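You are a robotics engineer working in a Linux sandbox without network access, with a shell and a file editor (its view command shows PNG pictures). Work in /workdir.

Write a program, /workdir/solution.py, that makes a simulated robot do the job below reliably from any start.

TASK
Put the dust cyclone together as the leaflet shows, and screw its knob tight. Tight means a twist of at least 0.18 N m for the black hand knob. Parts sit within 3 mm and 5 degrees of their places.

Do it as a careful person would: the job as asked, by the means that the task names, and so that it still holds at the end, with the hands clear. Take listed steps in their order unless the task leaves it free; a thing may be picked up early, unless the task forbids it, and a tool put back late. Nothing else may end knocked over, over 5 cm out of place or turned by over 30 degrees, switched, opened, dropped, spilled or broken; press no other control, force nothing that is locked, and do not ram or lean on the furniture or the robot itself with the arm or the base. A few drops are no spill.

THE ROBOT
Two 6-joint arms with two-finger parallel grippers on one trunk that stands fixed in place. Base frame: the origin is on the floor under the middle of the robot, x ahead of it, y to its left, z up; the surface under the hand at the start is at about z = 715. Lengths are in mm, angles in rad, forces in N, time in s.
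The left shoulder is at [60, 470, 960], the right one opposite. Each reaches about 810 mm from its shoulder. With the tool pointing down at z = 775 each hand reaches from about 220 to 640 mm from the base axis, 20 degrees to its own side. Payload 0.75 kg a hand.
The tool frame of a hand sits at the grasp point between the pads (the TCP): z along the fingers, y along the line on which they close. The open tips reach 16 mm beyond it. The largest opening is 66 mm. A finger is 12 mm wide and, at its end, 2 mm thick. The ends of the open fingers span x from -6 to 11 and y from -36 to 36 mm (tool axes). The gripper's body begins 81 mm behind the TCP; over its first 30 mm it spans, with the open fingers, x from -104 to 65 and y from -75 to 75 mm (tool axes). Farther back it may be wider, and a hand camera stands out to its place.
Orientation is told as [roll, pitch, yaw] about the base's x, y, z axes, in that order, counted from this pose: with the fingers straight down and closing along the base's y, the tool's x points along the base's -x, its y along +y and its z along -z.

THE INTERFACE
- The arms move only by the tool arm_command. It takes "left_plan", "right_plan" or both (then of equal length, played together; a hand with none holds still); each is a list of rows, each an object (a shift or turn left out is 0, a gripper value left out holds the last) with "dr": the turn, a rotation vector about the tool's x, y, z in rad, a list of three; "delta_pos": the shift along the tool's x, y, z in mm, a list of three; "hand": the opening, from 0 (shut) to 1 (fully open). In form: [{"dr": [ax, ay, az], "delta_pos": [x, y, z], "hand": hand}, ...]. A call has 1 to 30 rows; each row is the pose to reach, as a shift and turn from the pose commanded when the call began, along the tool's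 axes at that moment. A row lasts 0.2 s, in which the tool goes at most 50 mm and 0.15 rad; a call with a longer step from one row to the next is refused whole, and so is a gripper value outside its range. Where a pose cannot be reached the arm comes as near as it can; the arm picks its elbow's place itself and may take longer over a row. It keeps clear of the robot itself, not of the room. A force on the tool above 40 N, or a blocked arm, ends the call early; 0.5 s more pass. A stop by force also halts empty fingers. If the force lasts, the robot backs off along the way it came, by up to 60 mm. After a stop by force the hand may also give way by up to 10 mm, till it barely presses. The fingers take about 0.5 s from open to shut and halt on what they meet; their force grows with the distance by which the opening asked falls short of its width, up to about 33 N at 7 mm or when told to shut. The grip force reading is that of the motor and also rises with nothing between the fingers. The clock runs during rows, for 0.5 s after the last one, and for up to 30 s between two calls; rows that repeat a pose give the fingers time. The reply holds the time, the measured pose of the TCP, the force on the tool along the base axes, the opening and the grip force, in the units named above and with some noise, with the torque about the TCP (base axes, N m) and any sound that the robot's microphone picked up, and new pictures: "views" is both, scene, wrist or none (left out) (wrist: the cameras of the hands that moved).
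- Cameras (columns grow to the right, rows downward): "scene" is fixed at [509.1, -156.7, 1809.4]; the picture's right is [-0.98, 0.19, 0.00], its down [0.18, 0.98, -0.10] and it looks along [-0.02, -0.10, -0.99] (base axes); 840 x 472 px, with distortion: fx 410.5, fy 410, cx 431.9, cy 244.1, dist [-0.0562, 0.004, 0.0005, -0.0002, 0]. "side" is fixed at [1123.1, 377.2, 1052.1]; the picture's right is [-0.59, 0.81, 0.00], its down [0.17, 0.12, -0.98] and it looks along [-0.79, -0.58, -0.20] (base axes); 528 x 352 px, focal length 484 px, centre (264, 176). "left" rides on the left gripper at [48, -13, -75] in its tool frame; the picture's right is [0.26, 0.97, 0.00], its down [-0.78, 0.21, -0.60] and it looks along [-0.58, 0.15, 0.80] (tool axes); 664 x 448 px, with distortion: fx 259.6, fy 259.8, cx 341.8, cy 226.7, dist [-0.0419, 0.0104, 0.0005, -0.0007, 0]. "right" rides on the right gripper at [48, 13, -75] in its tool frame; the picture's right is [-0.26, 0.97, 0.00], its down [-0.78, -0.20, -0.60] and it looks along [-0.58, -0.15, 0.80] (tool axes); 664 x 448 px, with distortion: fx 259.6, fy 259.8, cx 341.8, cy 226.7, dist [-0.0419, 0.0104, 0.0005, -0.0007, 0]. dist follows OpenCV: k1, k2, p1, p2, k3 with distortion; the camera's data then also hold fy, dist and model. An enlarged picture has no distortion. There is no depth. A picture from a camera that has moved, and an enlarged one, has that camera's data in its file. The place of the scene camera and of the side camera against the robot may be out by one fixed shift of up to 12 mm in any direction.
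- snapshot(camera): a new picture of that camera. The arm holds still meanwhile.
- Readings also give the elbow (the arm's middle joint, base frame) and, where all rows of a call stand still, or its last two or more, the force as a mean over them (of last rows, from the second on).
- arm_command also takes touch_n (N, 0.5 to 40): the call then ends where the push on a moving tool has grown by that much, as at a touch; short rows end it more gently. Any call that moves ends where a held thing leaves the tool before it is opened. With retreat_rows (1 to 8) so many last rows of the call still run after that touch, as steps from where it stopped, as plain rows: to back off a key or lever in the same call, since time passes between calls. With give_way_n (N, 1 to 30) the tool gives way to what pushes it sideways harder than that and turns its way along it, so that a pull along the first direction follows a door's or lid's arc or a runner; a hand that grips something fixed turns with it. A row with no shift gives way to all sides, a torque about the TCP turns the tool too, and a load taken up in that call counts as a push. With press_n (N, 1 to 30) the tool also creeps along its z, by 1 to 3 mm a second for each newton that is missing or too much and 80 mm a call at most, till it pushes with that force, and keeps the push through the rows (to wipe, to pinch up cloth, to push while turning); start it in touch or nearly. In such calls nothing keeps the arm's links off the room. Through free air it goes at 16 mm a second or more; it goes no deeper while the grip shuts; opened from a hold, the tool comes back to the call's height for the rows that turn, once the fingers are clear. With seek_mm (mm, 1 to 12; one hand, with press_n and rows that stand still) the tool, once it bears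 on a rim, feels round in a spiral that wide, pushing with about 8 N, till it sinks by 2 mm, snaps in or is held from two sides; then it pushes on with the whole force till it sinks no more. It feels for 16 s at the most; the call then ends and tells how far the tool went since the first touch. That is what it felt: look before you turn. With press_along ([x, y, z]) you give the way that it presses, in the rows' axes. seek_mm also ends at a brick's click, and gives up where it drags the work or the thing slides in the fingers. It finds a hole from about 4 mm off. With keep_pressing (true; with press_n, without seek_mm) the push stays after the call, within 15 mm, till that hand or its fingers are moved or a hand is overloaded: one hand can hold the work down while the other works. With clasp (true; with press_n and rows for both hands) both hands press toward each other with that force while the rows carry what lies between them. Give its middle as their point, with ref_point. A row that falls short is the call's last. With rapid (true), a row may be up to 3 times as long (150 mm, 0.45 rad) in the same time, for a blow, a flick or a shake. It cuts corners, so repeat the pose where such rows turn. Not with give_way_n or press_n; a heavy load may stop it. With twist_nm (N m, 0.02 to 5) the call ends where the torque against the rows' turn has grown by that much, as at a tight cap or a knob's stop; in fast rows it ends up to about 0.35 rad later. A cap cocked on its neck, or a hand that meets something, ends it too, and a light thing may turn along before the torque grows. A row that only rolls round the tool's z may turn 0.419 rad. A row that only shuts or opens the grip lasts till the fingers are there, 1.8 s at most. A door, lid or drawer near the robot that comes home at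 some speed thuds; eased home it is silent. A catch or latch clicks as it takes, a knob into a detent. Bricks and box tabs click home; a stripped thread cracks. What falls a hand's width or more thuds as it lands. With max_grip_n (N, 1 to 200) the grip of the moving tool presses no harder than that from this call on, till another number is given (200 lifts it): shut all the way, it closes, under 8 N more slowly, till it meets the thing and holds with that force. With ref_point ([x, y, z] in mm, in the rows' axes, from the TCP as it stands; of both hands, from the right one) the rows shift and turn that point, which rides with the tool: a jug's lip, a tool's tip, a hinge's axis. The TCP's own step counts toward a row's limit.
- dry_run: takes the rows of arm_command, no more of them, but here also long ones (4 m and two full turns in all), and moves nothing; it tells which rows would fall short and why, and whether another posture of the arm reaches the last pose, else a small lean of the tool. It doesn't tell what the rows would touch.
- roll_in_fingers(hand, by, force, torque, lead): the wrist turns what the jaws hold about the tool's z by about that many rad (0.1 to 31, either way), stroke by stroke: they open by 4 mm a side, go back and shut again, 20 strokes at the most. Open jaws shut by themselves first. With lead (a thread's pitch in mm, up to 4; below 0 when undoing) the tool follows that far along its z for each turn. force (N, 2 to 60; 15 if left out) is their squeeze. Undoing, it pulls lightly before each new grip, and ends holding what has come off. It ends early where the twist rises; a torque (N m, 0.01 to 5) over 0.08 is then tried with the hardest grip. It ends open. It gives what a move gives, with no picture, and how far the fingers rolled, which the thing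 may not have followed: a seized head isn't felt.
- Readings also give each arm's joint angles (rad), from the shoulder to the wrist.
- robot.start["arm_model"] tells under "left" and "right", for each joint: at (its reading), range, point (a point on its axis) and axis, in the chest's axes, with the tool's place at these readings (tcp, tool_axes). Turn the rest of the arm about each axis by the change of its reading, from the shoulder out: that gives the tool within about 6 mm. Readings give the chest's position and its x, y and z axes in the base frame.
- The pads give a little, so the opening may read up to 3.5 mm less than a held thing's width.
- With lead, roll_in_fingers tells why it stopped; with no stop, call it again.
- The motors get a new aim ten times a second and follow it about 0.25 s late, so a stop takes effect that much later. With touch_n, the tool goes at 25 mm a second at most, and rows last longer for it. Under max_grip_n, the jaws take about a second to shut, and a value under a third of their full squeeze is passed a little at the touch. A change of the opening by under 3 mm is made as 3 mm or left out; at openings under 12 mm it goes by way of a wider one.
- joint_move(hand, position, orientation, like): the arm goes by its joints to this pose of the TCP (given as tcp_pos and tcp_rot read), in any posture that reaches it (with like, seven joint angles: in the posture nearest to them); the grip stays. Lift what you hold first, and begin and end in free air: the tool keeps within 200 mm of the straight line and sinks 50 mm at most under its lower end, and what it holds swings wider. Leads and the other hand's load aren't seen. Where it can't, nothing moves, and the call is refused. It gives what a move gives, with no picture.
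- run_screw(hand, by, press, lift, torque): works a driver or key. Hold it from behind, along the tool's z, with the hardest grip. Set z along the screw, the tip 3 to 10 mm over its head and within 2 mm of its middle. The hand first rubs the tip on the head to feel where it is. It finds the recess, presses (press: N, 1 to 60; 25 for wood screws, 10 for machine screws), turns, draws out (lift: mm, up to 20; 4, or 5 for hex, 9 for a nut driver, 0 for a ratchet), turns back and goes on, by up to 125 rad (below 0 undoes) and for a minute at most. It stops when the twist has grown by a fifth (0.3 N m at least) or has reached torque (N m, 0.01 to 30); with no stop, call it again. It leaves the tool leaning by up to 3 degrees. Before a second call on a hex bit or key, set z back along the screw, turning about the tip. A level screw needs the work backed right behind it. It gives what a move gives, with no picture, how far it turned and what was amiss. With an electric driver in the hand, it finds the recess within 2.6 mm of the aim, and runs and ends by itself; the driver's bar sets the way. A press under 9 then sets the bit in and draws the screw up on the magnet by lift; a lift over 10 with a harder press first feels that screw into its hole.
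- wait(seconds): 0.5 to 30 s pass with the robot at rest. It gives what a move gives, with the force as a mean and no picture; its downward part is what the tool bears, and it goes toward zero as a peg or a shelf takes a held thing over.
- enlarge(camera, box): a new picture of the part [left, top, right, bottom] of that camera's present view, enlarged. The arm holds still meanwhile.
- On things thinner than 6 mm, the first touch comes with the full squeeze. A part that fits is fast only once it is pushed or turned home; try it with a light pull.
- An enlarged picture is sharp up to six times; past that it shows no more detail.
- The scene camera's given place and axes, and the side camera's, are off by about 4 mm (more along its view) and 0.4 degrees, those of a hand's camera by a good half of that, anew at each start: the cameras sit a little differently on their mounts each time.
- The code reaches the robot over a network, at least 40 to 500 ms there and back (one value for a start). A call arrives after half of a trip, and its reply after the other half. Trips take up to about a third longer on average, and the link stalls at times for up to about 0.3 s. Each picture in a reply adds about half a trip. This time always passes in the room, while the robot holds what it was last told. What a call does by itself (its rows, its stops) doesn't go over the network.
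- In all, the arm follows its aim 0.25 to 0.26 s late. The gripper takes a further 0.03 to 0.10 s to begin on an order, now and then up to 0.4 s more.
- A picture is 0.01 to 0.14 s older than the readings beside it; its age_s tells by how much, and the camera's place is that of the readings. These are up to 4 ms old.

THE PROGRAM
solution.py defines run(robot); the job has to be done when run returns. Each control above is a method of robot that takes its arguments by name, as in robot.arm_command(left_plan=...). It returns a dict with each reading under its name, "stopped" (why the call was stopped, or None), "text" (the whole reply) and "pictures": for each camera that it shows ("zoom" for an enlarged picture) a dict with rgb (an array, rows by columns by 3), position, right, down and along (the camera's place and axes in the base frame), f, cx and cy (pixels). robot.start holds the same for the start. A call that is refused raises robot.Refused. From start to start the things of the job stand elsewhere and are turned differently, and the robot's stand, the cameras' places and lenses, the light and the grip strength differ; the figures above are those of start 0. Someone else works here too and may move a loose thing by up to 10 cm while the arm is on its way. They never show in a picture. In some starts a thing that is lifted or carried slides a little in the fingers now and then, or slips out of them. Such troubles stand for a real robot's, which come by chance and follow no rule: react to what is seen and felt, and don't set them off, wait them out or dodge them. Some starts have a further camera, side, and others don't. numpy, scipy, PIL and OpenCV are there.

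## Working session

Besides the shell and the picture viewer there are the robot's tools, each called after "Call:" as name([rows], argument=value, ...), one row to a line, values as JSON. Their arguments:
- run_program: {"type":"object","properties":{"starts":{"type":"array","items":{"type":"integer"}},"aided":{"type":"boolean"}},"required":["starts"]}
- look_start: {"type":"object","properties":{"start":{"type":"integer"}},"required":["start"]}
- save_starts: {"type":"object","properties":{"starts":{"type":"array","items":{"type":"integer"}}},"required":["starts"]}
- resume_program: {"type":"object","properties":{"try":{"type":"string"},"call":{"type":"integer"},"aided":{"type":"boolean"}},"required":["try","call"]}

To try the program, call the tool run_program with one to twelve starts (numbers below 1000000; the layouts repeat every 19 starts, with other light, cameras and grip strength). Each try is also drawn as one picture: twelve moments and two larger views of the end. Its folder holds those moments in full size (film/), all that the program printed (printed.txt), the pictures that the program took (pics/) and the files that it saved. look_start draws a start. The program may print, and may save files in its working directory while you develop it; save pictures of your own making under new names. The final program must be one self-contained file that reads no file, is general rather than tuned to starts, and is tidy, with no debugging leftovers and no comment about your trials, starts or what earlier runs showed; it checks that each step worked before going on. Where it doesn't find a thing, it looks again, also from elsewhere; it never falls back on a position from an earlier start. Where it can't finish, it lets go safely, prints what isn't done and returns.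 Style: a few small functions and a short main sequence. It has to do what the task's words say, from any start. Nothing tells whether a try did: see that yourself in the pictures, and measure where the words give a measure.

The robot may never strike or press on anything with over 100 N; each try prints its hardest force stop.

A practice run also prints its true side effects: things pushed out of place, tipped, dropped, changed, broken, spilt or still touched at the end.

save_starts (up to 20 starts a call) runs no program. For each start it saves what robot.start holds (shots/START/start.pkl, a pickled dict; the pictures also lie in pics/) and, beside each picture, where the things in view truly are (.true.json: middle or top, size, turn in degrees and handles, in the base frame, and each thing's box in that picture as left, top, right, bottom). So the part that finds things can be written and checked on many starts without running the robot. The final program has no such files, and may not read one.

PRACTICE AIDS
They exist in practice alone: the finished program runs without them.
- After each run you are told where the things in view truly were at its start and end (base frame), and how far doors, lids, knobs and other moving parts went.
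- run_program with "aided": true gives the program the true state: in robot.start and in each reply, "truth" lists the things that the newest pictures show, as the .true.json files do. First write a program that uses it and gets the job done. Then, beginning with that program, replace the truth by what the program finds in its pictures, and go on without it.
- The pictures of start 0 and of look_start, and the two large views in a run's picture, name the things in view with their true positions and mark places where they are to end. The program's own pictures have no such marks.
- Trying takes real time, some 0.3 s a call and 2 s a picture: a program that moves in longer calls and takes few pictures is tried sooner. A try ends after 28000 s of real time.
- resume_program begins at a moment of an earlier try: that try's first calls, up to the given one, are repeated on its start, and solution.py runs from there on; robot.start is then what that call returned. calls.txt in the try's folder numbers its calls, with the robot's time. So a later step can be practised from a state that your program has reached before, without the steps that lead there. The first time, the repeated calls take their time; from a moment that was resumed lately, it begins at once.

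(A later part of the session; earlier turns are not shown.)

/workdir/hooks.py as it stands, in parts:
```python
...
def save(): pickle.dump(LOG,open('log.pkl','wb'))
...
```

Call:
run_program(starts=[119,120,121,122,123,124,125,126,127,128,129,130])

```text
start 119: the program ran to its end; ended at 730 s after 452 calls; force stops 0; side effects: none; picture: runs/041_start119/film.png
truly, at the start (base frame, mm): orange cone middle [339.0, 130.0, 749.0], turned -110.0 degrees; pleated filter middle [236.0, 283.0, 753.0], turned 49.0 degrees; mesh sleeve middle [245.0, -80.0, 753.0], turned -90.0 degrees; clear dome middle [315.0, -175.0, 774.0], turned -90.0 degrees; black hand knob middle [312.0, 296.0, 737.0], turned -3.0 degrees; cyclone foot middle [304.0, 30.0, 797.0], turned -90.0 degrees; grey job board middle [285.0, 30.0, 729.0], turned -90.0 degrees; black hand vacuum plug middle [495.0, 0.0, 734.0], turned -25.0 degrees; grit crumb middle [578.0, 84.0, 718.0], turned 107.0 degrees; hand vacuum cord middle [476.0, -275.0, 721.0]; grit crumb middle [576.0, 111.0, 718.0], turned -130.0 degrees; grit crumb by the sockets middle [536.0, 194.0, 717.0], turned 55.0 degrees; steel parts dish middle [600.0, 275.0, 723.0], turned 94.0 degrees
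truly, at the end (base frame, mm): orange cone middle [324.0, 27.0, 755.0], turned -123.0 degrees; pleated filter middle [324.0, 27.0, 803.0], turned 78.0 degrees; mesh sleeve middle [323.0, 26.0, 803.0], turned -152.0 degrees; clear dome middle [324.0, 27.0, 808.0], turned -9.0 degrees; black hand knob middle [324.0, 27.0, 865.0], turned -52.0 degrees; cyclone leaflet middle [277.0, -516.0, 848.0], turned -92.0 degrees; yellow desk fan middle [648.0, -502.0, 862.0], turned 89.0 degrees; fan speed knob middle [720.0, -444.0, 975.0], turned to 0.0 degrees (shut 0.0, open 100.0); hand vacuum switch middle [661.0, -300.0, 864.0], turned to -11.0 degrees (shut -11.0, open 11.0); fan rotor middle [664.0, -502.0, 870.0], turned to -0.0 degrees (shut 0.0, open 360.0); hand vacuum cord middle [476.0, -275.0, 721.0]; silver hand vacuum middle [584.0, -293.0, 797.0], turned 85.0 degrees; dust cup release button middle [662.0, -274.0, 826.0], slid to -0.0 (shut 0.0, open 3.0); fan front grille middle [705.0, -502.0, 870.0], turned 89.0 degrees; steel parts dish middle [600.0, 275.0, 723.0], turned 94.0 degrees
truly, parts that move: hand vacuum switch turns from -11 (shut) to 11 (open) degrees: -11 at the start, -11 to -11 on the way, -11 at the end; dust cup release button slides from 0 (shut) to 3 (open) mm: -0 at the start, -0 to -0 on the way, -0 at the end; fan speed knob turns from 0 (shut) to 100 (open) degrees: 0 at the start, 0 to 0 on the way, 0 at the end; fan rotor turns from 0 (shut) to 360 (open) degrees: -0 at the start, -0 to -0 on the way, -0 at the end
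The cyclone is put together and its knob is tight.

start 120: the program ran to its end; ended at 655 s after 508 calls; force stops 0; side effects: none; picture: runs/041_start120/film.png
truly, at the start (base frame, mm): orange cone middle [385.0, 285.0, 749.0], turned -94.0 degrees; pleated filter middle [528.0, 179.0, 753.0], turned 6.0 degrees; mesh sleeve middle [482.0, -78.0, 753.0], turned 110.0 degrees; clear dome middle [465.0, -175.0, 774.0], turned -90.0 degrees; black hand knob middle [347.0, 131.0, 737.0], turned 8.0 degrees; cyclone foot middle [454.0, 30.0, 797.0], turned -90.0 degrees; grey job board middle [435.0, 30.0, 729.0], turned -90.0 degrees; cyclone leaflet middle [426.0, -469.0, 848.0], turned -89.0 degrees; black hand vacuum plug middle [645.0, 0.0, 734.0], turned -25.0 degrees; hand vacuum cord middle [626.0, -275.0, 721.0]
truly, at the end (base frame, mm): orange cone middle [474.0, 24.0, 755.0], turned -34.0 degrees; pleated filter middle [474.0, 25.0, 803.0], turned -39.0 degrees; mesh sleeve middle [474.0, 25.0, 803.0], turned 30.0 degrees; clear dome middle [474.0, 25.0, 808.0], turned -10.0 degrees; black hand knob middle [474.0, 24.0, 866.0], turned 68.0 degrees; cyclone leaflet middle [426.0, -469.0, 848.0], turned -89.0 degrees; hand vacuum cord middle [626.0, -275.0, 721.0]
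truly, parts that move: hand vacuum switch turns from -11 (shut) to 11 (open) degrees: -11 at the start, -11 to -11 on the way, -11 at the end
The cyclone is put together and its knob is tight.

start 121: the program ran to its end; ended at 653 s after 476 calls; force stops 0; side effects: none; picture: runs/041_start121/film.png
truly, at the start (base frame, mm): orange cone middle [307.0, 172.0, 749.0], turned -109.0 degrees; pleated filter middle [319.0, 258.0, 753.0], turned 178.0 degrees; mesh sleeve middle [261.0, -158.0, 753.0], turned -162.0 degrees; clear dome middle [407.0, -99.0, 774.0], turned 172.0 degrees; black hand knob middle [411.0, 172.0, 737.0], turned 158.0 degrees; cyclone foot middle [353.0, 30.0, 797.0], turned -90.0 degrees; grit crumb by the sockets middle [582.0, 285.0, 718.0], turned -58.0 degrees; grey job board middle [335.0, 30.0, 729.0], turned -90.0 degrees; steel parts dish middle [650.0, 275.0, 723.0], turned 94.0 degrees; black hand vacuum plug middle [545.0, 0.0, 734.0], turned -25.0 degrees; grit crumb middle [626.0, 111.0, 718.0], turned -130.0 degrees; hand vacuum cord middle [526.0, -275.0, 721.0]
truly, at the end (base frame, mm): orange cone middle [372.0, 23.0, 755.0], turned -112.0 degrees; pleated filter middle [373.0, 24.0, 803.0], turned 158.0 degrees; mesh sleeve middle [373.0, 23.0, 803.0], turned 11.0 degrees; clear dome middle [373.0, 24.0, 808.0], turned 160.0 degrees; black hand knob middle [373.0, 24.0, 866.0], turned 115.0 degrees; cyclone leaflet middle [338.0, -483.0, 848.0], turned -87.0 degrees; yellow desk fan middle [698.0, -501.0, 862.0], turned 90.0 degrees; hand vacuum cord middle [526.0, -275.0, 721.0]; hand vacuum switch middle [711.0, -300.0, 864.0], turned to -11.0 degrees (shut -11.0, open 11.0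); fan speed knob middle [770.0, -444.0, 975.0], turned to 0.0 degrees (shut 0.0, open 100.0); fan rotor middle [714.0, -501.0, 870.0], turned to -0.0 degrees (shut 0.0, open 360.0); silver hand vacuum middle [634.0, -293.0, 797.0], turned 85.0 degrees; dust cup release button middle [712.0, -274.0, 826.0], slid to -0.0 (shut 0.0, open 3.0); fan front grille middle [756.0, -502.0, 870.0], turned 90.0 degrees
truly, parts that move: hand vacuum switch turns from -11 (shut) to 11 (open) degrees: -11 at the start, -11 to -11 on the way, -11 at the end; dust cup release button slides from 0 (shut) to 3 (open) mm: -0 at the start, -0 to -0 on the way, -0 at the end; fan speed knob turns from 0 (shut) to 100 (open) degrees: 0 at the start, 0 to 0 on the way, 0 at the end; fan rotor turns from 0 (shut) to 360 (open) degrees: -0 at the start, -0 to -0 on the way, -0 at the end
Trying again: the cone is no longer where it was.
The cyclone is put together and its knob is tight.

start 122: the program ran to its end; ended at 584 s after 456 calls; force stops 0; side effects: none; picture: runs/041_start122/film.png
truly, at the start (base frame, mm): orange cone middle [274.0, 93.0, 749.0], turned 38.0 degrees; pleated filter middle [398.0, -6.0, 753.0], turned -76.0 degrees; mesh sleeve middle [400.0, -229.0, 753.0], turned 77.0 degrees; clear dome middle [315.0, -342.0, 774.0], turned -99.0 degrees; black hand knob middle [429.0, 133.0, 737.0], turned 167.0 degrees; cyclone foot middle [354.0, -120.0, 797.0], turned -90.0 degrees; grey job board middle [335.0, -120.0, 729.0], turned -90.0 degrees; grit crumb by the sockets middle [589.0, 73.0, 718.0], turned 22.0 degrees; grit crumb by the sockets middle [589.0, 90.0, 717.0], turned -29.0 degrees; black hand vacuum plug middle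 [545.0, -150.0, 734.0], turned -25.0 degrees; grit crumb middle [626.0, -39.0, 718.0], turned -130.0 degrees; steel parts dish middle [650.0, 125.0, 723.0], turned 94.0 degrees; hand vacuum cord middle [526.0, -425.0, 721.0]
truly, at the end (base frame, mm): orange cone middle [369.0, -126.0, 755.0], turned -1.0 degrees; pleated filter middle [369.0, -126.0, 803.0], turned -88.0 degrees; mesh sleeve middle [370.0, -127.0, 803.0], turned 80.0 degrees; clear dome middle [369.0, -126.0, 808.0], turned -104.0 degrees; black hand knob middle [370.0, -126.0, 866.0], turned 48.0 degrees; hand vacuum cord middle [526.0, -425.0, 721.0]; cyclone leaflet middle [339.0, -649.0, 848.0], turned -90.0 degrees; hand vacuum switch middle [711.0, -450.0, 864.0], turned to -11.0 degrees (shut -11.0, open 11.0); silver hand vacuum middle [634.0, -443.0, 797.0], turned 85.0 degrees; dust cup release button middle [712.0, -424.0, 826.0], slid to -0.0 (shut 0.0, open 3.0); cyclone foot middle [350.0, -124.0, 798.0], turned -96.0 degrees; grey job board middle [335.0, -120.0, 729.0], turned -90.0 degrees; black hand vacuum plug middle [545.0, -150.0, 734.0], turned -25.0 degrees
truly, parts that move: dust cup release button slides from 0 (shut) to 3 (open) mm: -0 at the start, -0 to -0 on the way, -0 at the end; hand vacuum switch turns from -11 (shut) to 11 (open) degrees: -11 at the start, -11 to -11 on the way, -11 at the end; fan speed knob turns from 0 (shut) to 100 (open) degrees: 0 at the start, 0 to 0 on the way, 0 at the end
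The cyclone is put together and its knob is tight.

start 123: the program ran to its end; ended at 749 s after 514 calls; force stops 0; side effects: none; picture: runs/041_start123/film.png
truly, at the start (base frame, mm): orange cone middle [493.0, 276.0, 737.0], turned 127.0 degrees; pleated filter middle [409.0, 101.0, 753.0], turned -160.0 degrees; mesh sleeve middle [369.0, -189.0, 753.0], turned -115.0 degrees; clear dome middle [490.0, -147.0, 774.0], turned 12.0 degrees; black hand knob middle [536.0, 223.0, 737.0], turned 8.0 degrees; cyclone foot middle [454.0, -20.0, 797.0], turned -90.0 degrees; grey job board middle [435.0, -20.0, 729.0], turned -90.0 degrees
truly, at the end (base frame, mm): orange cone middle [471.0, -25.0, 755.0], turned -2.0 degrees; pleated filter middle [471.0, -25.0, 803.0], turned -106.0 degrees; mesh sleeve middle [470.0, -24.0, 803.0], turned -87.0 degrees; clear dome middle [471.0, -25.0, 808.0], turned 56.0 degrees; black hand knob middle [471.0, -25.0, 865.0], turned -35.0 degrees; cyclone leaflet middle [436.0, -537.0, 848.0], turned -93.0 degrees; hand vacuum cord middle [626.0, -325.0, 721.0]
Trying again: the sleeve is no longer where it was.
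The cyclone is put together and its knob is tight.

start 124: the program ran to its end; ended at 719 s after 453 calls; force stops 0; side effects: none; picture: runs/041_start124/film.png
truly, at the start (base frame, mm): orange cone middle [482.0, 106.0, 749.0], turned 20.0 degrees; pleated filter middle [356.0, 99.0, 753.0], turned -122.0 degrees; mesh sleeve middle [330.0, -275.0, 753.0], turned 129.0 degrees; clear dome middle [450.0, -278.0, 774.0], turned -178.0 degrees; black hand knob middle [480.0, -27.0, 737.0], turned -16.0 degrees; cyclone foot middle [404.0, -120.0, 797.0], turned -90.0 degrees; grey job board middle [385.0, -120.0, 729.0], turned -90.0 degrees; hand vacuum cord middle [576.0, -425.0, 721.0]; black hand vacuum plug middle [595.0, -150.0, 734.0], turned -25.0 degrees; cyclone leaflet middle [407.0, -628.0, 848.0], turned -91.0 degrees; silver hand vacuum middle [684.0, -443.0, 797.0], turned 85.0 degrees; hand vacuum switch middle [761.0, -450.0, 864.0], turned to -11.0 degrees (shut -11.0, open 11.0); dust cup release button middle [762.0, -424.0, 826.0], slid to -0.0 (shut 0.0, open 3.0)
truly, at the end (base frame, mm): orange cone middle [422.0, -126.0, 755.0], turned 82.0 degrees; pleated filter middle [422.0, -126.0, 803.0], turned -110.0 degrees; mesh sleeve middle [422.0, -126.0, 803.0], turned 136.0 degrees; clear dome middle [422.0, -126.0, 808.0], turned 176.0 degrees; black hand knob middle [423.0, -126.0, 866.0], turned -4.0 degrees; cyclone leaflet middle [407.0, -628.0, 848.0], turned -91.0 degrees; hand vacuum cord middle [576.0, -425.0, 721.0]; cyclone foot middle [403.0, -124.0, 797.0], turned -95.0 degrees; grey job board middle [385.0, -120.0, 729.0], turned -90.0 degrees; hand vacuum switch middle [761.0, -450.0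, 864.0], turned to -11.0 degrees (shut -11.0, open 11.0); silver hand vacuum middle [684.0, -443.0, 797.0], turned 85.0 degrees
truly, parts that move: hand vacuum switch turns from -11 (shut) to 11 (open) degrees: -11 at the start, -11 to -11 on the way, -11 at the end; dust cup release button slides from 0 (shut) to 3 (open) mm: -0 at the start, -0 to -0 on the way, -0 at the end
Trying again: the dome is no longer where it was.
The cyclone is put together and its knob is tight.

start 125: the program ran to its end; ended at 612 s after 460 calls; force stops 0; side effects: none; picture: runs/041_start125/film.png
truly, at the start (base frame, mm): orange cone middle [505.0, 83.0, 744.0], turned 15.0 degrees; pleated filter middle [395.0, 233.0, 753.0], turned 135.0 degrees; mesh sleeve middle [345.0, -197.0, 753.0], turned -127.0 degrees; clear dome middle [461.0, -136.0, 774.0], turned -93.0 degrees; black hand knob middle [471.0, 164.0, 737.0], turned 17.0 degrees; cyclone foot middle [404.0, -20.0, 797.0], turned -90.0 degrees; grey job board middle [385.0, -20.0, 729.0], turned -90.0 degrees; black hand vacuum plug middle [595.0, -50.0, 734.0], turned -25.0 degrees; hand vacuum cord middle [576.0, -325.0, 721.0]; steel parts dish middle [700.0, 225.0, 723.0], turned 94.0 degrees
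truly, at the end (base frame, mm): orange cone middle [424.0, -26.0, 755.0], turned -71.0 degrees; pleated filter middle [424.0, -26.0, 803.0], turned 40.0 degrees; mesh sleeve middle [424.0, -26.0, 803.0], turned -56.0 degrees; clear dome middle [423.0, -26.0, 808.0], turned -91.0 degrees; black hand knob middle [424.0, -26.0, 865.0], turned 28.0 degrees; cyclone leaflet middle [374.0, -550.0, 848.0], turned -89.0 degrees; hand vacuum cord middle [576.0, -325.0, 721.0]; hand vacuum switch middle [761.0, -350.0, 864.0], turned to -11.0 degrees (shut -11.0, open 11.0); silver hand vacuum middle [684.0, -343.0, 797.0], turned 85.0 degrees; yellow desk fan middle [748.0, -552.0, 862.0], turned 89.0 degrees
truly, parts that move: dust cup release button slides from 0 (shut) to 3 (open) mm: -0 at the start, -0 to -0 on the way, -0 at the end; hand vacuum switch turns from -11 (shut) to 11 (open) degrees: -11 at the start, -11 to -11 on the way, -11 at the end
The cyclone is put together and its knob is tight.

start 126: the program ran to its end; ended at 606 s after 412 calls; force stops 0; side effects: none; picture: runs/041_start126/film.png
truly, at the start (base frame, mm): orange cone middle [335.0, 72.0, 749.0], turned -117.0 degrees; pleated filter middle [425.0, 111.0, 753.0], turned -56.0 degrees; mesh sleeve middle [441.0, 28.0, 753.0], turned 16.0 degrees; clear dome middle [453.0, -221.0, 774.0], turned -10.0 degrees; black hand knob middle [323.0, 185.0, 737.0], turned 76.0 degrees; cyclone foot middle [404.0, -70.0, 797.0], turned -90.0 degrees; grey job board middle [385.0, -70.0, 729.0], turned -90.0 degrees; black hand vacuum plug middle [595.0, -100.0, 734.0], turned -25.0 degrees
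truly, at the end (base frame, mm): orange cone middle [422.0, -77.0, 756.0], turned -140.0 degrees; pleated filter middle [422.0, -76.0, 804.0], turned -18.0 degrees; mesh sleeve middle [422.0, -77.0, 804.0], turned 19.0 degrees; clear dome middle [423.0, -76.0, 809.0], turned -7.0 degrees; black hand knob middle [424.0, -76.0, 866.0], turned 144.0 degrees; cyclone leaflet middle [400.0, -605.0, 848.0], turned -92.0 degrees; hand vacuum cord middle [576.0, -375.0, 721.0]; silver hand vacuum middle [684.0, -393.0, 797.0], turned 85.0 degrees; cyclone foot middle [403.0, -74.0, 798.0], turned -96.0 degrees
truly, parts that move: dust cup release button slides from 0 (shut) to 3 (open) mm: -0 at the start, -0 to -0 on the way, -0 at the end; hand vacuum switch turns from -11 (shut) to 11 (open) degrees: -11 at the start, -11 to -11 on the way, -11 at the end
The cyclone is put together and its knob is tight.

start 127: the program ran to its end; ended at 921 s after 560 calls; force stops 0; side effects: none; picture: runs/041_start127/film.png
truly, at the start (base frame, mm): orange cone middle [336.0, 244.0, 737.0], turned 176.0 degrees; pleated filter middle [428.0, 124.0, 753.0], turned 40.0 degrees; mesh sleeve middle [372.0, -170.0, 753.0], turned 67.0 degrees; clear dome middle [350.0, -286.0, 774.0], turned 143.0 degrees; black hand knob middle [418.0, 19.0, 737.0], turned -95.0 degrees; cyclone foot middle [354.0, -70.0, 797.0], turned -90.0 degrees; grey job board middle [335.0, -70.0, 729.0], turned -90.0 degrees; black hand vacuum plug middle [545.0, -100.0, 734.0], turned -25.0 degrees; hand vacuum cord middle [526.0, -375.0, 721.0]; silver hand vacuum middle [634.0, -393.0, 797.0], turned 85.0 degrees; steel parts dish middle [650.0, 175.0, 723.0],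 turned 94.0 degrees; hand vacuum switch middle [711.0, -400.0, 864.0], turned to -11.0 degrees (shut -11.0, open 11.0); dust cup release button middle [712.0, -374.0, 826.0], slid to -0.0 (shut 0.0, open 3.0)
truly, at the end (base frame, mm): orange cone middle [372.0, -76.0, 755.0], turned 10.0 degrees; pleated filter middle [372.0, -76.0, 803.0], turned -31.0 degrees; mesh sleeve middle [372.0, -77.0, 803.0], turned 63.0 degrees; clear dome middle [372.0, -75.0, 808.0], turned 180.0 degrees; black hand knob middle [373.0, -76.0, 866.0], turned -82.0 degrees; cyclone leaflet middle [332.0, -614.0, 848.0], turned -85.0 degrees; hand vacuum cord middle [526.0, -375.0, 721.0]; hand vacuum switch middle [711.0, -400.0, 864.0], turned to -11.0 degrees (shut -11.0, open 11.0); silver hand vacuum middle [634.0, -393.0, 797.0], turned 85.0 degrees; dust cup release button middle [712.0, -374.0, 826.0], slid to -0.0 (shut 0.0, open 3.0); yellow desk fan middle [698.0, -602.0, 862.0], turned 89.0 degrees; cyclone foot middle [353.0, -74.0, 797.0], turned -95.0 degrees; fan rotor middle [714.0, -602.0, 870.0], turned to -0.0 degrees (shut 0.0, open 360.0)
truly, parts that move: hand vacuum switch turns from -11 (shut) to 11 (open) degrees: -11 at the start, -11 to -11 on the way, -11 at the end; dust cup release button slides from 0 (shut) to 3 (open) mm: -0 at the start, -0 to -0 on the way, -0 at the end; fan rotor turns from 0 (shut) to 360 (open) degrees: -0 at the start, -0 to -0 on the way, -0 at the end
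The cyclone is put together and its knob is tight.

start 128: the program ran to its end; ended at 767 s after 476 calls; force stops 0; side effects: none; picture: runs/041_start128/film.png
truly, at the start (base frame, mm): orange cone middle [368.0, 148.0, 749.0], turned -78.0 degrees; pleated filter middle [507.0, 122.0, 748.0], turned 138.0 degrees; mesh sleeve middle [323.0, -214.0, 753.0], turned -166.0 degrees; clear dome middle [427.0, -293.0, 774.0], turned 14.0 degrees; black hand knob middle [401.0, 218.0, 725.0], turned -134.0 degrees; cyclone foot middle [404.0, -70.0, 797.0], turned -90.0 degrees; grey job board middle [385.0, -70.0, 729.0], turned -90.0 degrees; black hand vacuum plug middle [595.0, -100.0, 734.0], turned -25.0 degrees; hand vacuum cord middle [576.0, -375.0, 721.0]; silver hand vacuum middle [684.0, -393.0, 797.0], turned 85.0 degrees; cyclone leaflet middle [395.0, -583.0, 848.0], turned -87.0 degrees; hand vacuum switch middle [761.0, -400.0, 864.0], turned to -11.0 degrees (shut -11.0, open 11.0); dust cup release button middle [762.0, -374.0, 826.0], slid to -0.0 (shut 0.0, open 3.0)
truly, at the end (base frame, mm): orange cone middle [422.0, -77.0, 756.0], turned -171.0 degrees; pleated filter middle [423.0, -76.0, 804.0], turned 78.0 degrees; mesh sleeve middle [423.0, -76.0, 804.0], turned -168.0 degrees; clear dome middle [423.0, -77.0, 809.0], turned 82.0 degrees; black hand knob middle [423.0, -76.0, 866.0], turned 1.0 degrees; cyclone leaflet middle [395.0, -583.0, 848.0], turned -87.0 degrees; hand vacuum cord middle [576.0, -375.0, 721.0]; hand vacuum switch middle [761.0, -400.0, 864.0], turned to -11.0 degrees (shut -11.0, open 11.0); silver hand vacuum middle [684.0, -393.0, 797.0], turned 85.0 degrees; cyclone foot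 middle [403.0, -74.0, 798.0], turned -96.0 degrees; dust cup release button middle [762.0, -374.0, 826.0], slid to -0.0 (shut 0.0, open 3.0)
truly, parts that move: hand vacuum switch turns from -11 (shut) to 11 (open) degrees: -11 at the start, -11 to -11 on the way, -11 at the end; dust cup release button slides from 0 (shut) to 3 (open) mm: -0 at the start, -0 to -0 on the way, -0 at the end
The cyclone is put together and its knob is tight.

start 129: the program ran to its end; ended at 683 s after 379 calls; force stops 0; side effects: none; picture: runs/041_start129/film.png
truly, at the start (base frame, mm): orange cone middle [281.0, 68.0, 749.0], turned -155.0 degrees; pleated filter middle [301.0, 182.0, 753.0], turned 158.0 degrees; mesh sleeve middle [363.0, -178.0, 753.0], turned -98.0 degrees; clear dome middle [289.0, -288.0, 774.0], turned -174.0 degrees; black hand knob middle [366.0, 69.0, 737.0], turned -143.0 degrees; cyclone foot middle [304.0, -70.0, 797.0], turned -90.0 degrees; grey job board middle [285.0, -70.0, 729.0], turned -90.0 degrees; grit crumb by the sockets middle [539.0, 123.0, 718.0], turned 22.0 degrees; grit crumb by the sockets middle [539.0, 140.0, 717.0], turned -29.0 degrees; grit crumb by the sockets middle [537.0, 162.0, 718.0], turned -30.0 degrees; black hand vacuum plug middle [495.0, -100.0, 734.0], turned -25.0 degrees; steel parts dish middle [600.0, 175.0, 723.0], turned 94.0 degrees; hand vacuum cord middle [476.0, -375.0, 721.0]; hand vacuum switch middle [661.0, -400.0, 864.0], turned to -11.0 degrees (shut -11.0, open 11.0); dust cup release button middle [662.0, -374.0, 826.0], slid to -0.0 (shut 0.0, open 3.0); silver hand vacuum middle [584.0, -393.0, 797.0], turned 85.0 degrees
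truly, at the end (base frame, mm): orange cone middle [320.0, -78.0, 756.0], turned -64.0 degrees; pleated filter middle [322.0, -78.0, 804.0], turned -142.0 degrees; mesh sleeve middle [321.0, -77.0, 804.0], turned -100.0 degrees; clear dome middle [322.0, -79.0, 809.0], turned -169.0 degrees; black hand knob middle [323.0, -79.0, 867.0], turned 144.0 degrees; hand vacuum switch middle [661.0, -400.0, 864.0], turned to -11.0 degrees (shut -11.0, open 11.0); cyclone leaflet middle [282.0, -584.0, 848.0], turned -91.0 degrees; hand vacuum cord middle [476.0, -375.0, 721.0]; silver hand vacuum middle [584.0, -393.0, 797.0], turned 85.0 degrees; dust cup release button middle [662.0, -374.0, 826.0], slid to -0.0 (shut 0.0, open 3.0); fan speed knob middle [720.0, -544.0, 975.0], turned to 0.0 degrees (shut 0.0, open 100.0); yellow desk fan middle [648.0, -602.0, 862.0], turned 89.0 degrees; fan rotor middle [664.0, -602.0, 870.0], turned to -0.0 degrees (shut 0.0, open 360.0); fan front grille middle [705.0, -602.0, 870.0], turned 89.0 degrees
truly, parts that move: hand vacuum switch turns from -11 (shut) to 11 (open) degrees: -11 at the start, -11 to -11 on the way, -11 at the end; dust cup release button slides from 0 (shut) to 3 (open) mm: -0 at the start, -0 to -0 on the way, -0 at the end; fan speed knob turns from 0 (shut) to 100 (open) degrees: 0 at the start, 0 to 0 on the way, 0 at the end; fan rotor turns from 0 (shut) to 360 (open) degrees: -0 at the start, -0 to -0 on the way, -0 at the end
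The cyclone is put together and its knob is tight.

start 130: the program ran to its end; ended at 816 s after 578 calls; force stops 0; side effects: none; picture: runs/041_start130/film.png
truly, at the start (base frame, mm): orange cone middle [498.0, 42.0, 749.0], turned -21.0 degrees; pleated filter middle [420.0, 126.0, 753.0], turned 144.0 degrees; mesh sleeve middle [369.0, -290.0, 753.0], turned 28.0 degrees; clear dome middle [498.0, -251.0, 774.0], turned 104.0 degrees; black hand knob middle [559.0, 155.0, 732.0], turned -90.0 degrees; cyclone foot middle [454.0, -70.0, 797.0], turned -90.0 degrees; grey job board middle [435.0, -70.0, 729.0], turned -90.0 degrees; hand vacuum cord middle [626.0, -375.0, 721.0]; cyclone leaflet middle [438.0, -570.0, 848.0], turned -91.0 degrees; silver hand vacuum middle [734.0, -393.0, 797.0], turned 85.0 degrees; black hand vacuum plug middle [645.0, -100.0, 734.0], turned -25.0 degrees; hand vacuum switch middle [811.0, -400.0, 864.0], turned to -11.0 degrees (shut -11.0, open 11.0); dust cup release button middle [812.0, -374.0, 826.0], slid to -0.0 (shut 0.0, open 3.0)
truly, at the end (base frame, mm): orange cone middle [466.0, -75.0, 755.0], turned 8.0 degrees; pleated filter middle [466.0, -75.0, 803.0], turned 60.0 degrees; mesh sleeve middle [467.0, -76.0, 803.0], turned 160.0 degrees; clear dome middle [466.0, -75.0, 808.0], turned 142.0 degrees; black hand knob middle [466.0, -74.0, 866.0], turned 46.0 degrees; cyclone leaflet middle [438.0, -570.0, 848.0], turned -91.0 degrees; hand vacuum cord middle [626.0, -375.0, 721.0]
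truly, parts that move: hand vacuum switch turns from -11 (shut) to 11 (open) degrees: -11 at the start, -11 to -11 on the way, -11 at the end; dust cup release button slides from 0 (shut) to 3 (open) mm: -0 at the start, -0 to -0 on the way, -0 at the end
The cyclone is put together and its knob is tight.
```

```bash
cd /workdir; ls runs/041_start119 runs/041_start119/film; python3 - <<'EOF'
from PIL import Image
im=Image.open('runs/041_start119/film.png'); print(im.size)
EOF
```

```text
runs/041_start119:
calls.txt
film
film.png
pics
printed.txt
solution.py

runs/041_start119/film:
00_0s.png
01_21s.png
02_67s.png
03_106s.png
04_141s.png
05_178s.png
06_234s.png
07_291s.png
08_363s.png
09_459s.png
10_600s.png
11_730s.png
(1280, 1000)
```

View /workdir/runs/041_start127/film.png

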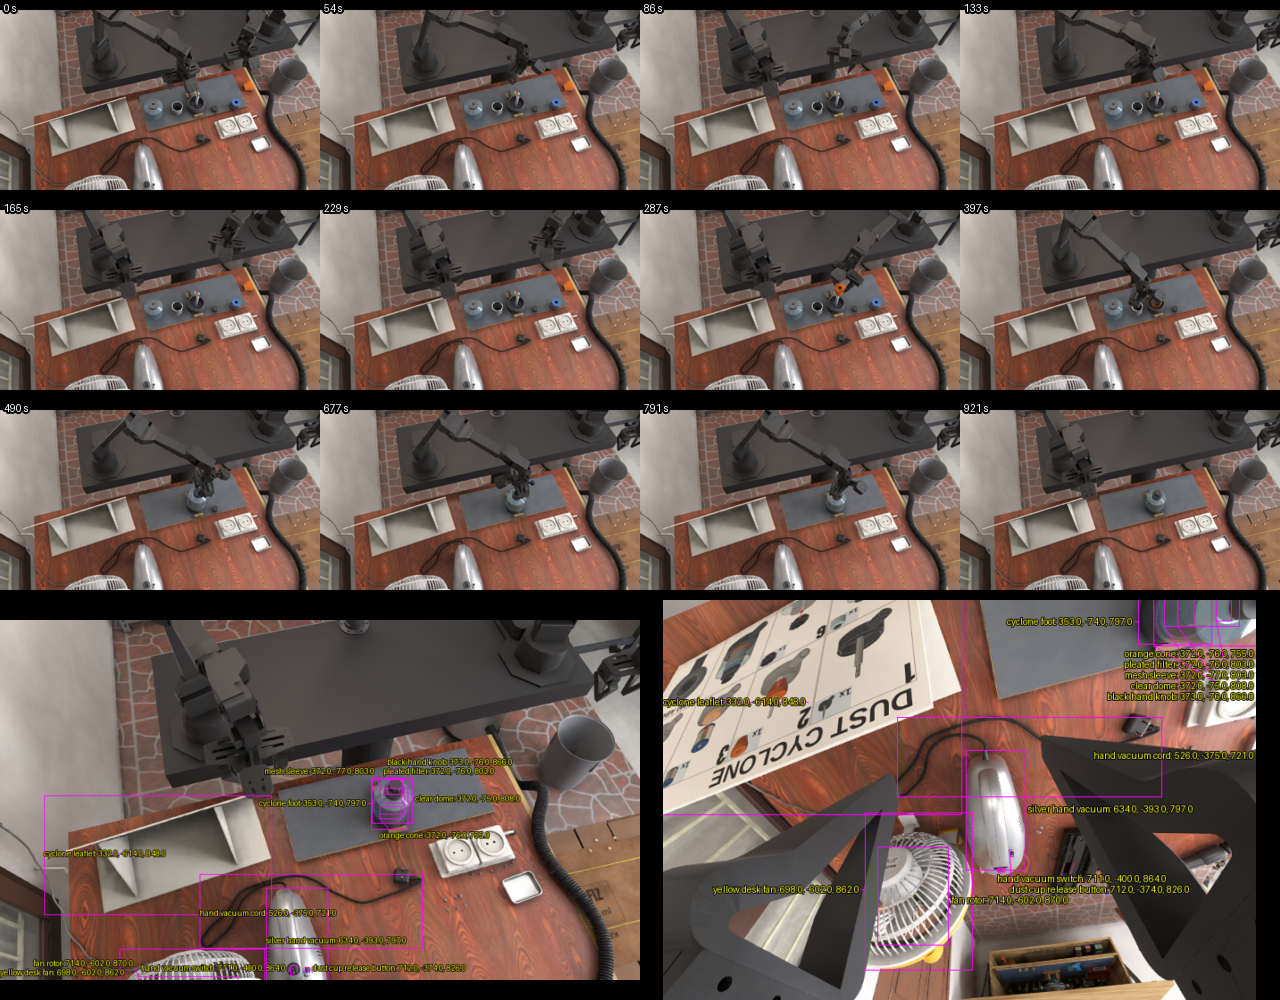

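```bash
cd /workdir; tail -12 runs/041_start119/calls.txt | cut -c1-250; ls runs/041_start119/pics | tail -3; python3 - <<'EOF'
from PIL import Image, ImageDraw
import glob
W=400;H=300
sheet=Image.new('RGB',(4*W,3*H))
for k,d in enumerate(sorted(glob.glob('runs/041_start*'))):
    p=sorted(glob.glob(d+'/pics/*.png'))
    im=Image.open(p[-2]).convert('RGB'); im.thumbnail((W,H))
    ImageDraw.Draw(im).text((4,4),d[-3:],fill=(255,255,0))
    sheet.paste(im,(k%4*W,k//4*H))
sheet.save('tmp/a.png')
EOF
```

```text
441 712.8 s arm_command
442 713.9 s arm_command
443 715.3 s arm_command
444 716.6 s arm_command
445 718.2 s arm_command
446 719.2 s arm_command
447 719.6 s enlarge
448 720.4 s enlarge
449 722.1 s arm_command
450 723.8 s arm_command
451 728.5 s arm_command
452 729.5 s arm_command
493_zoom.png
494_zoom.json
494_zoom.png
```

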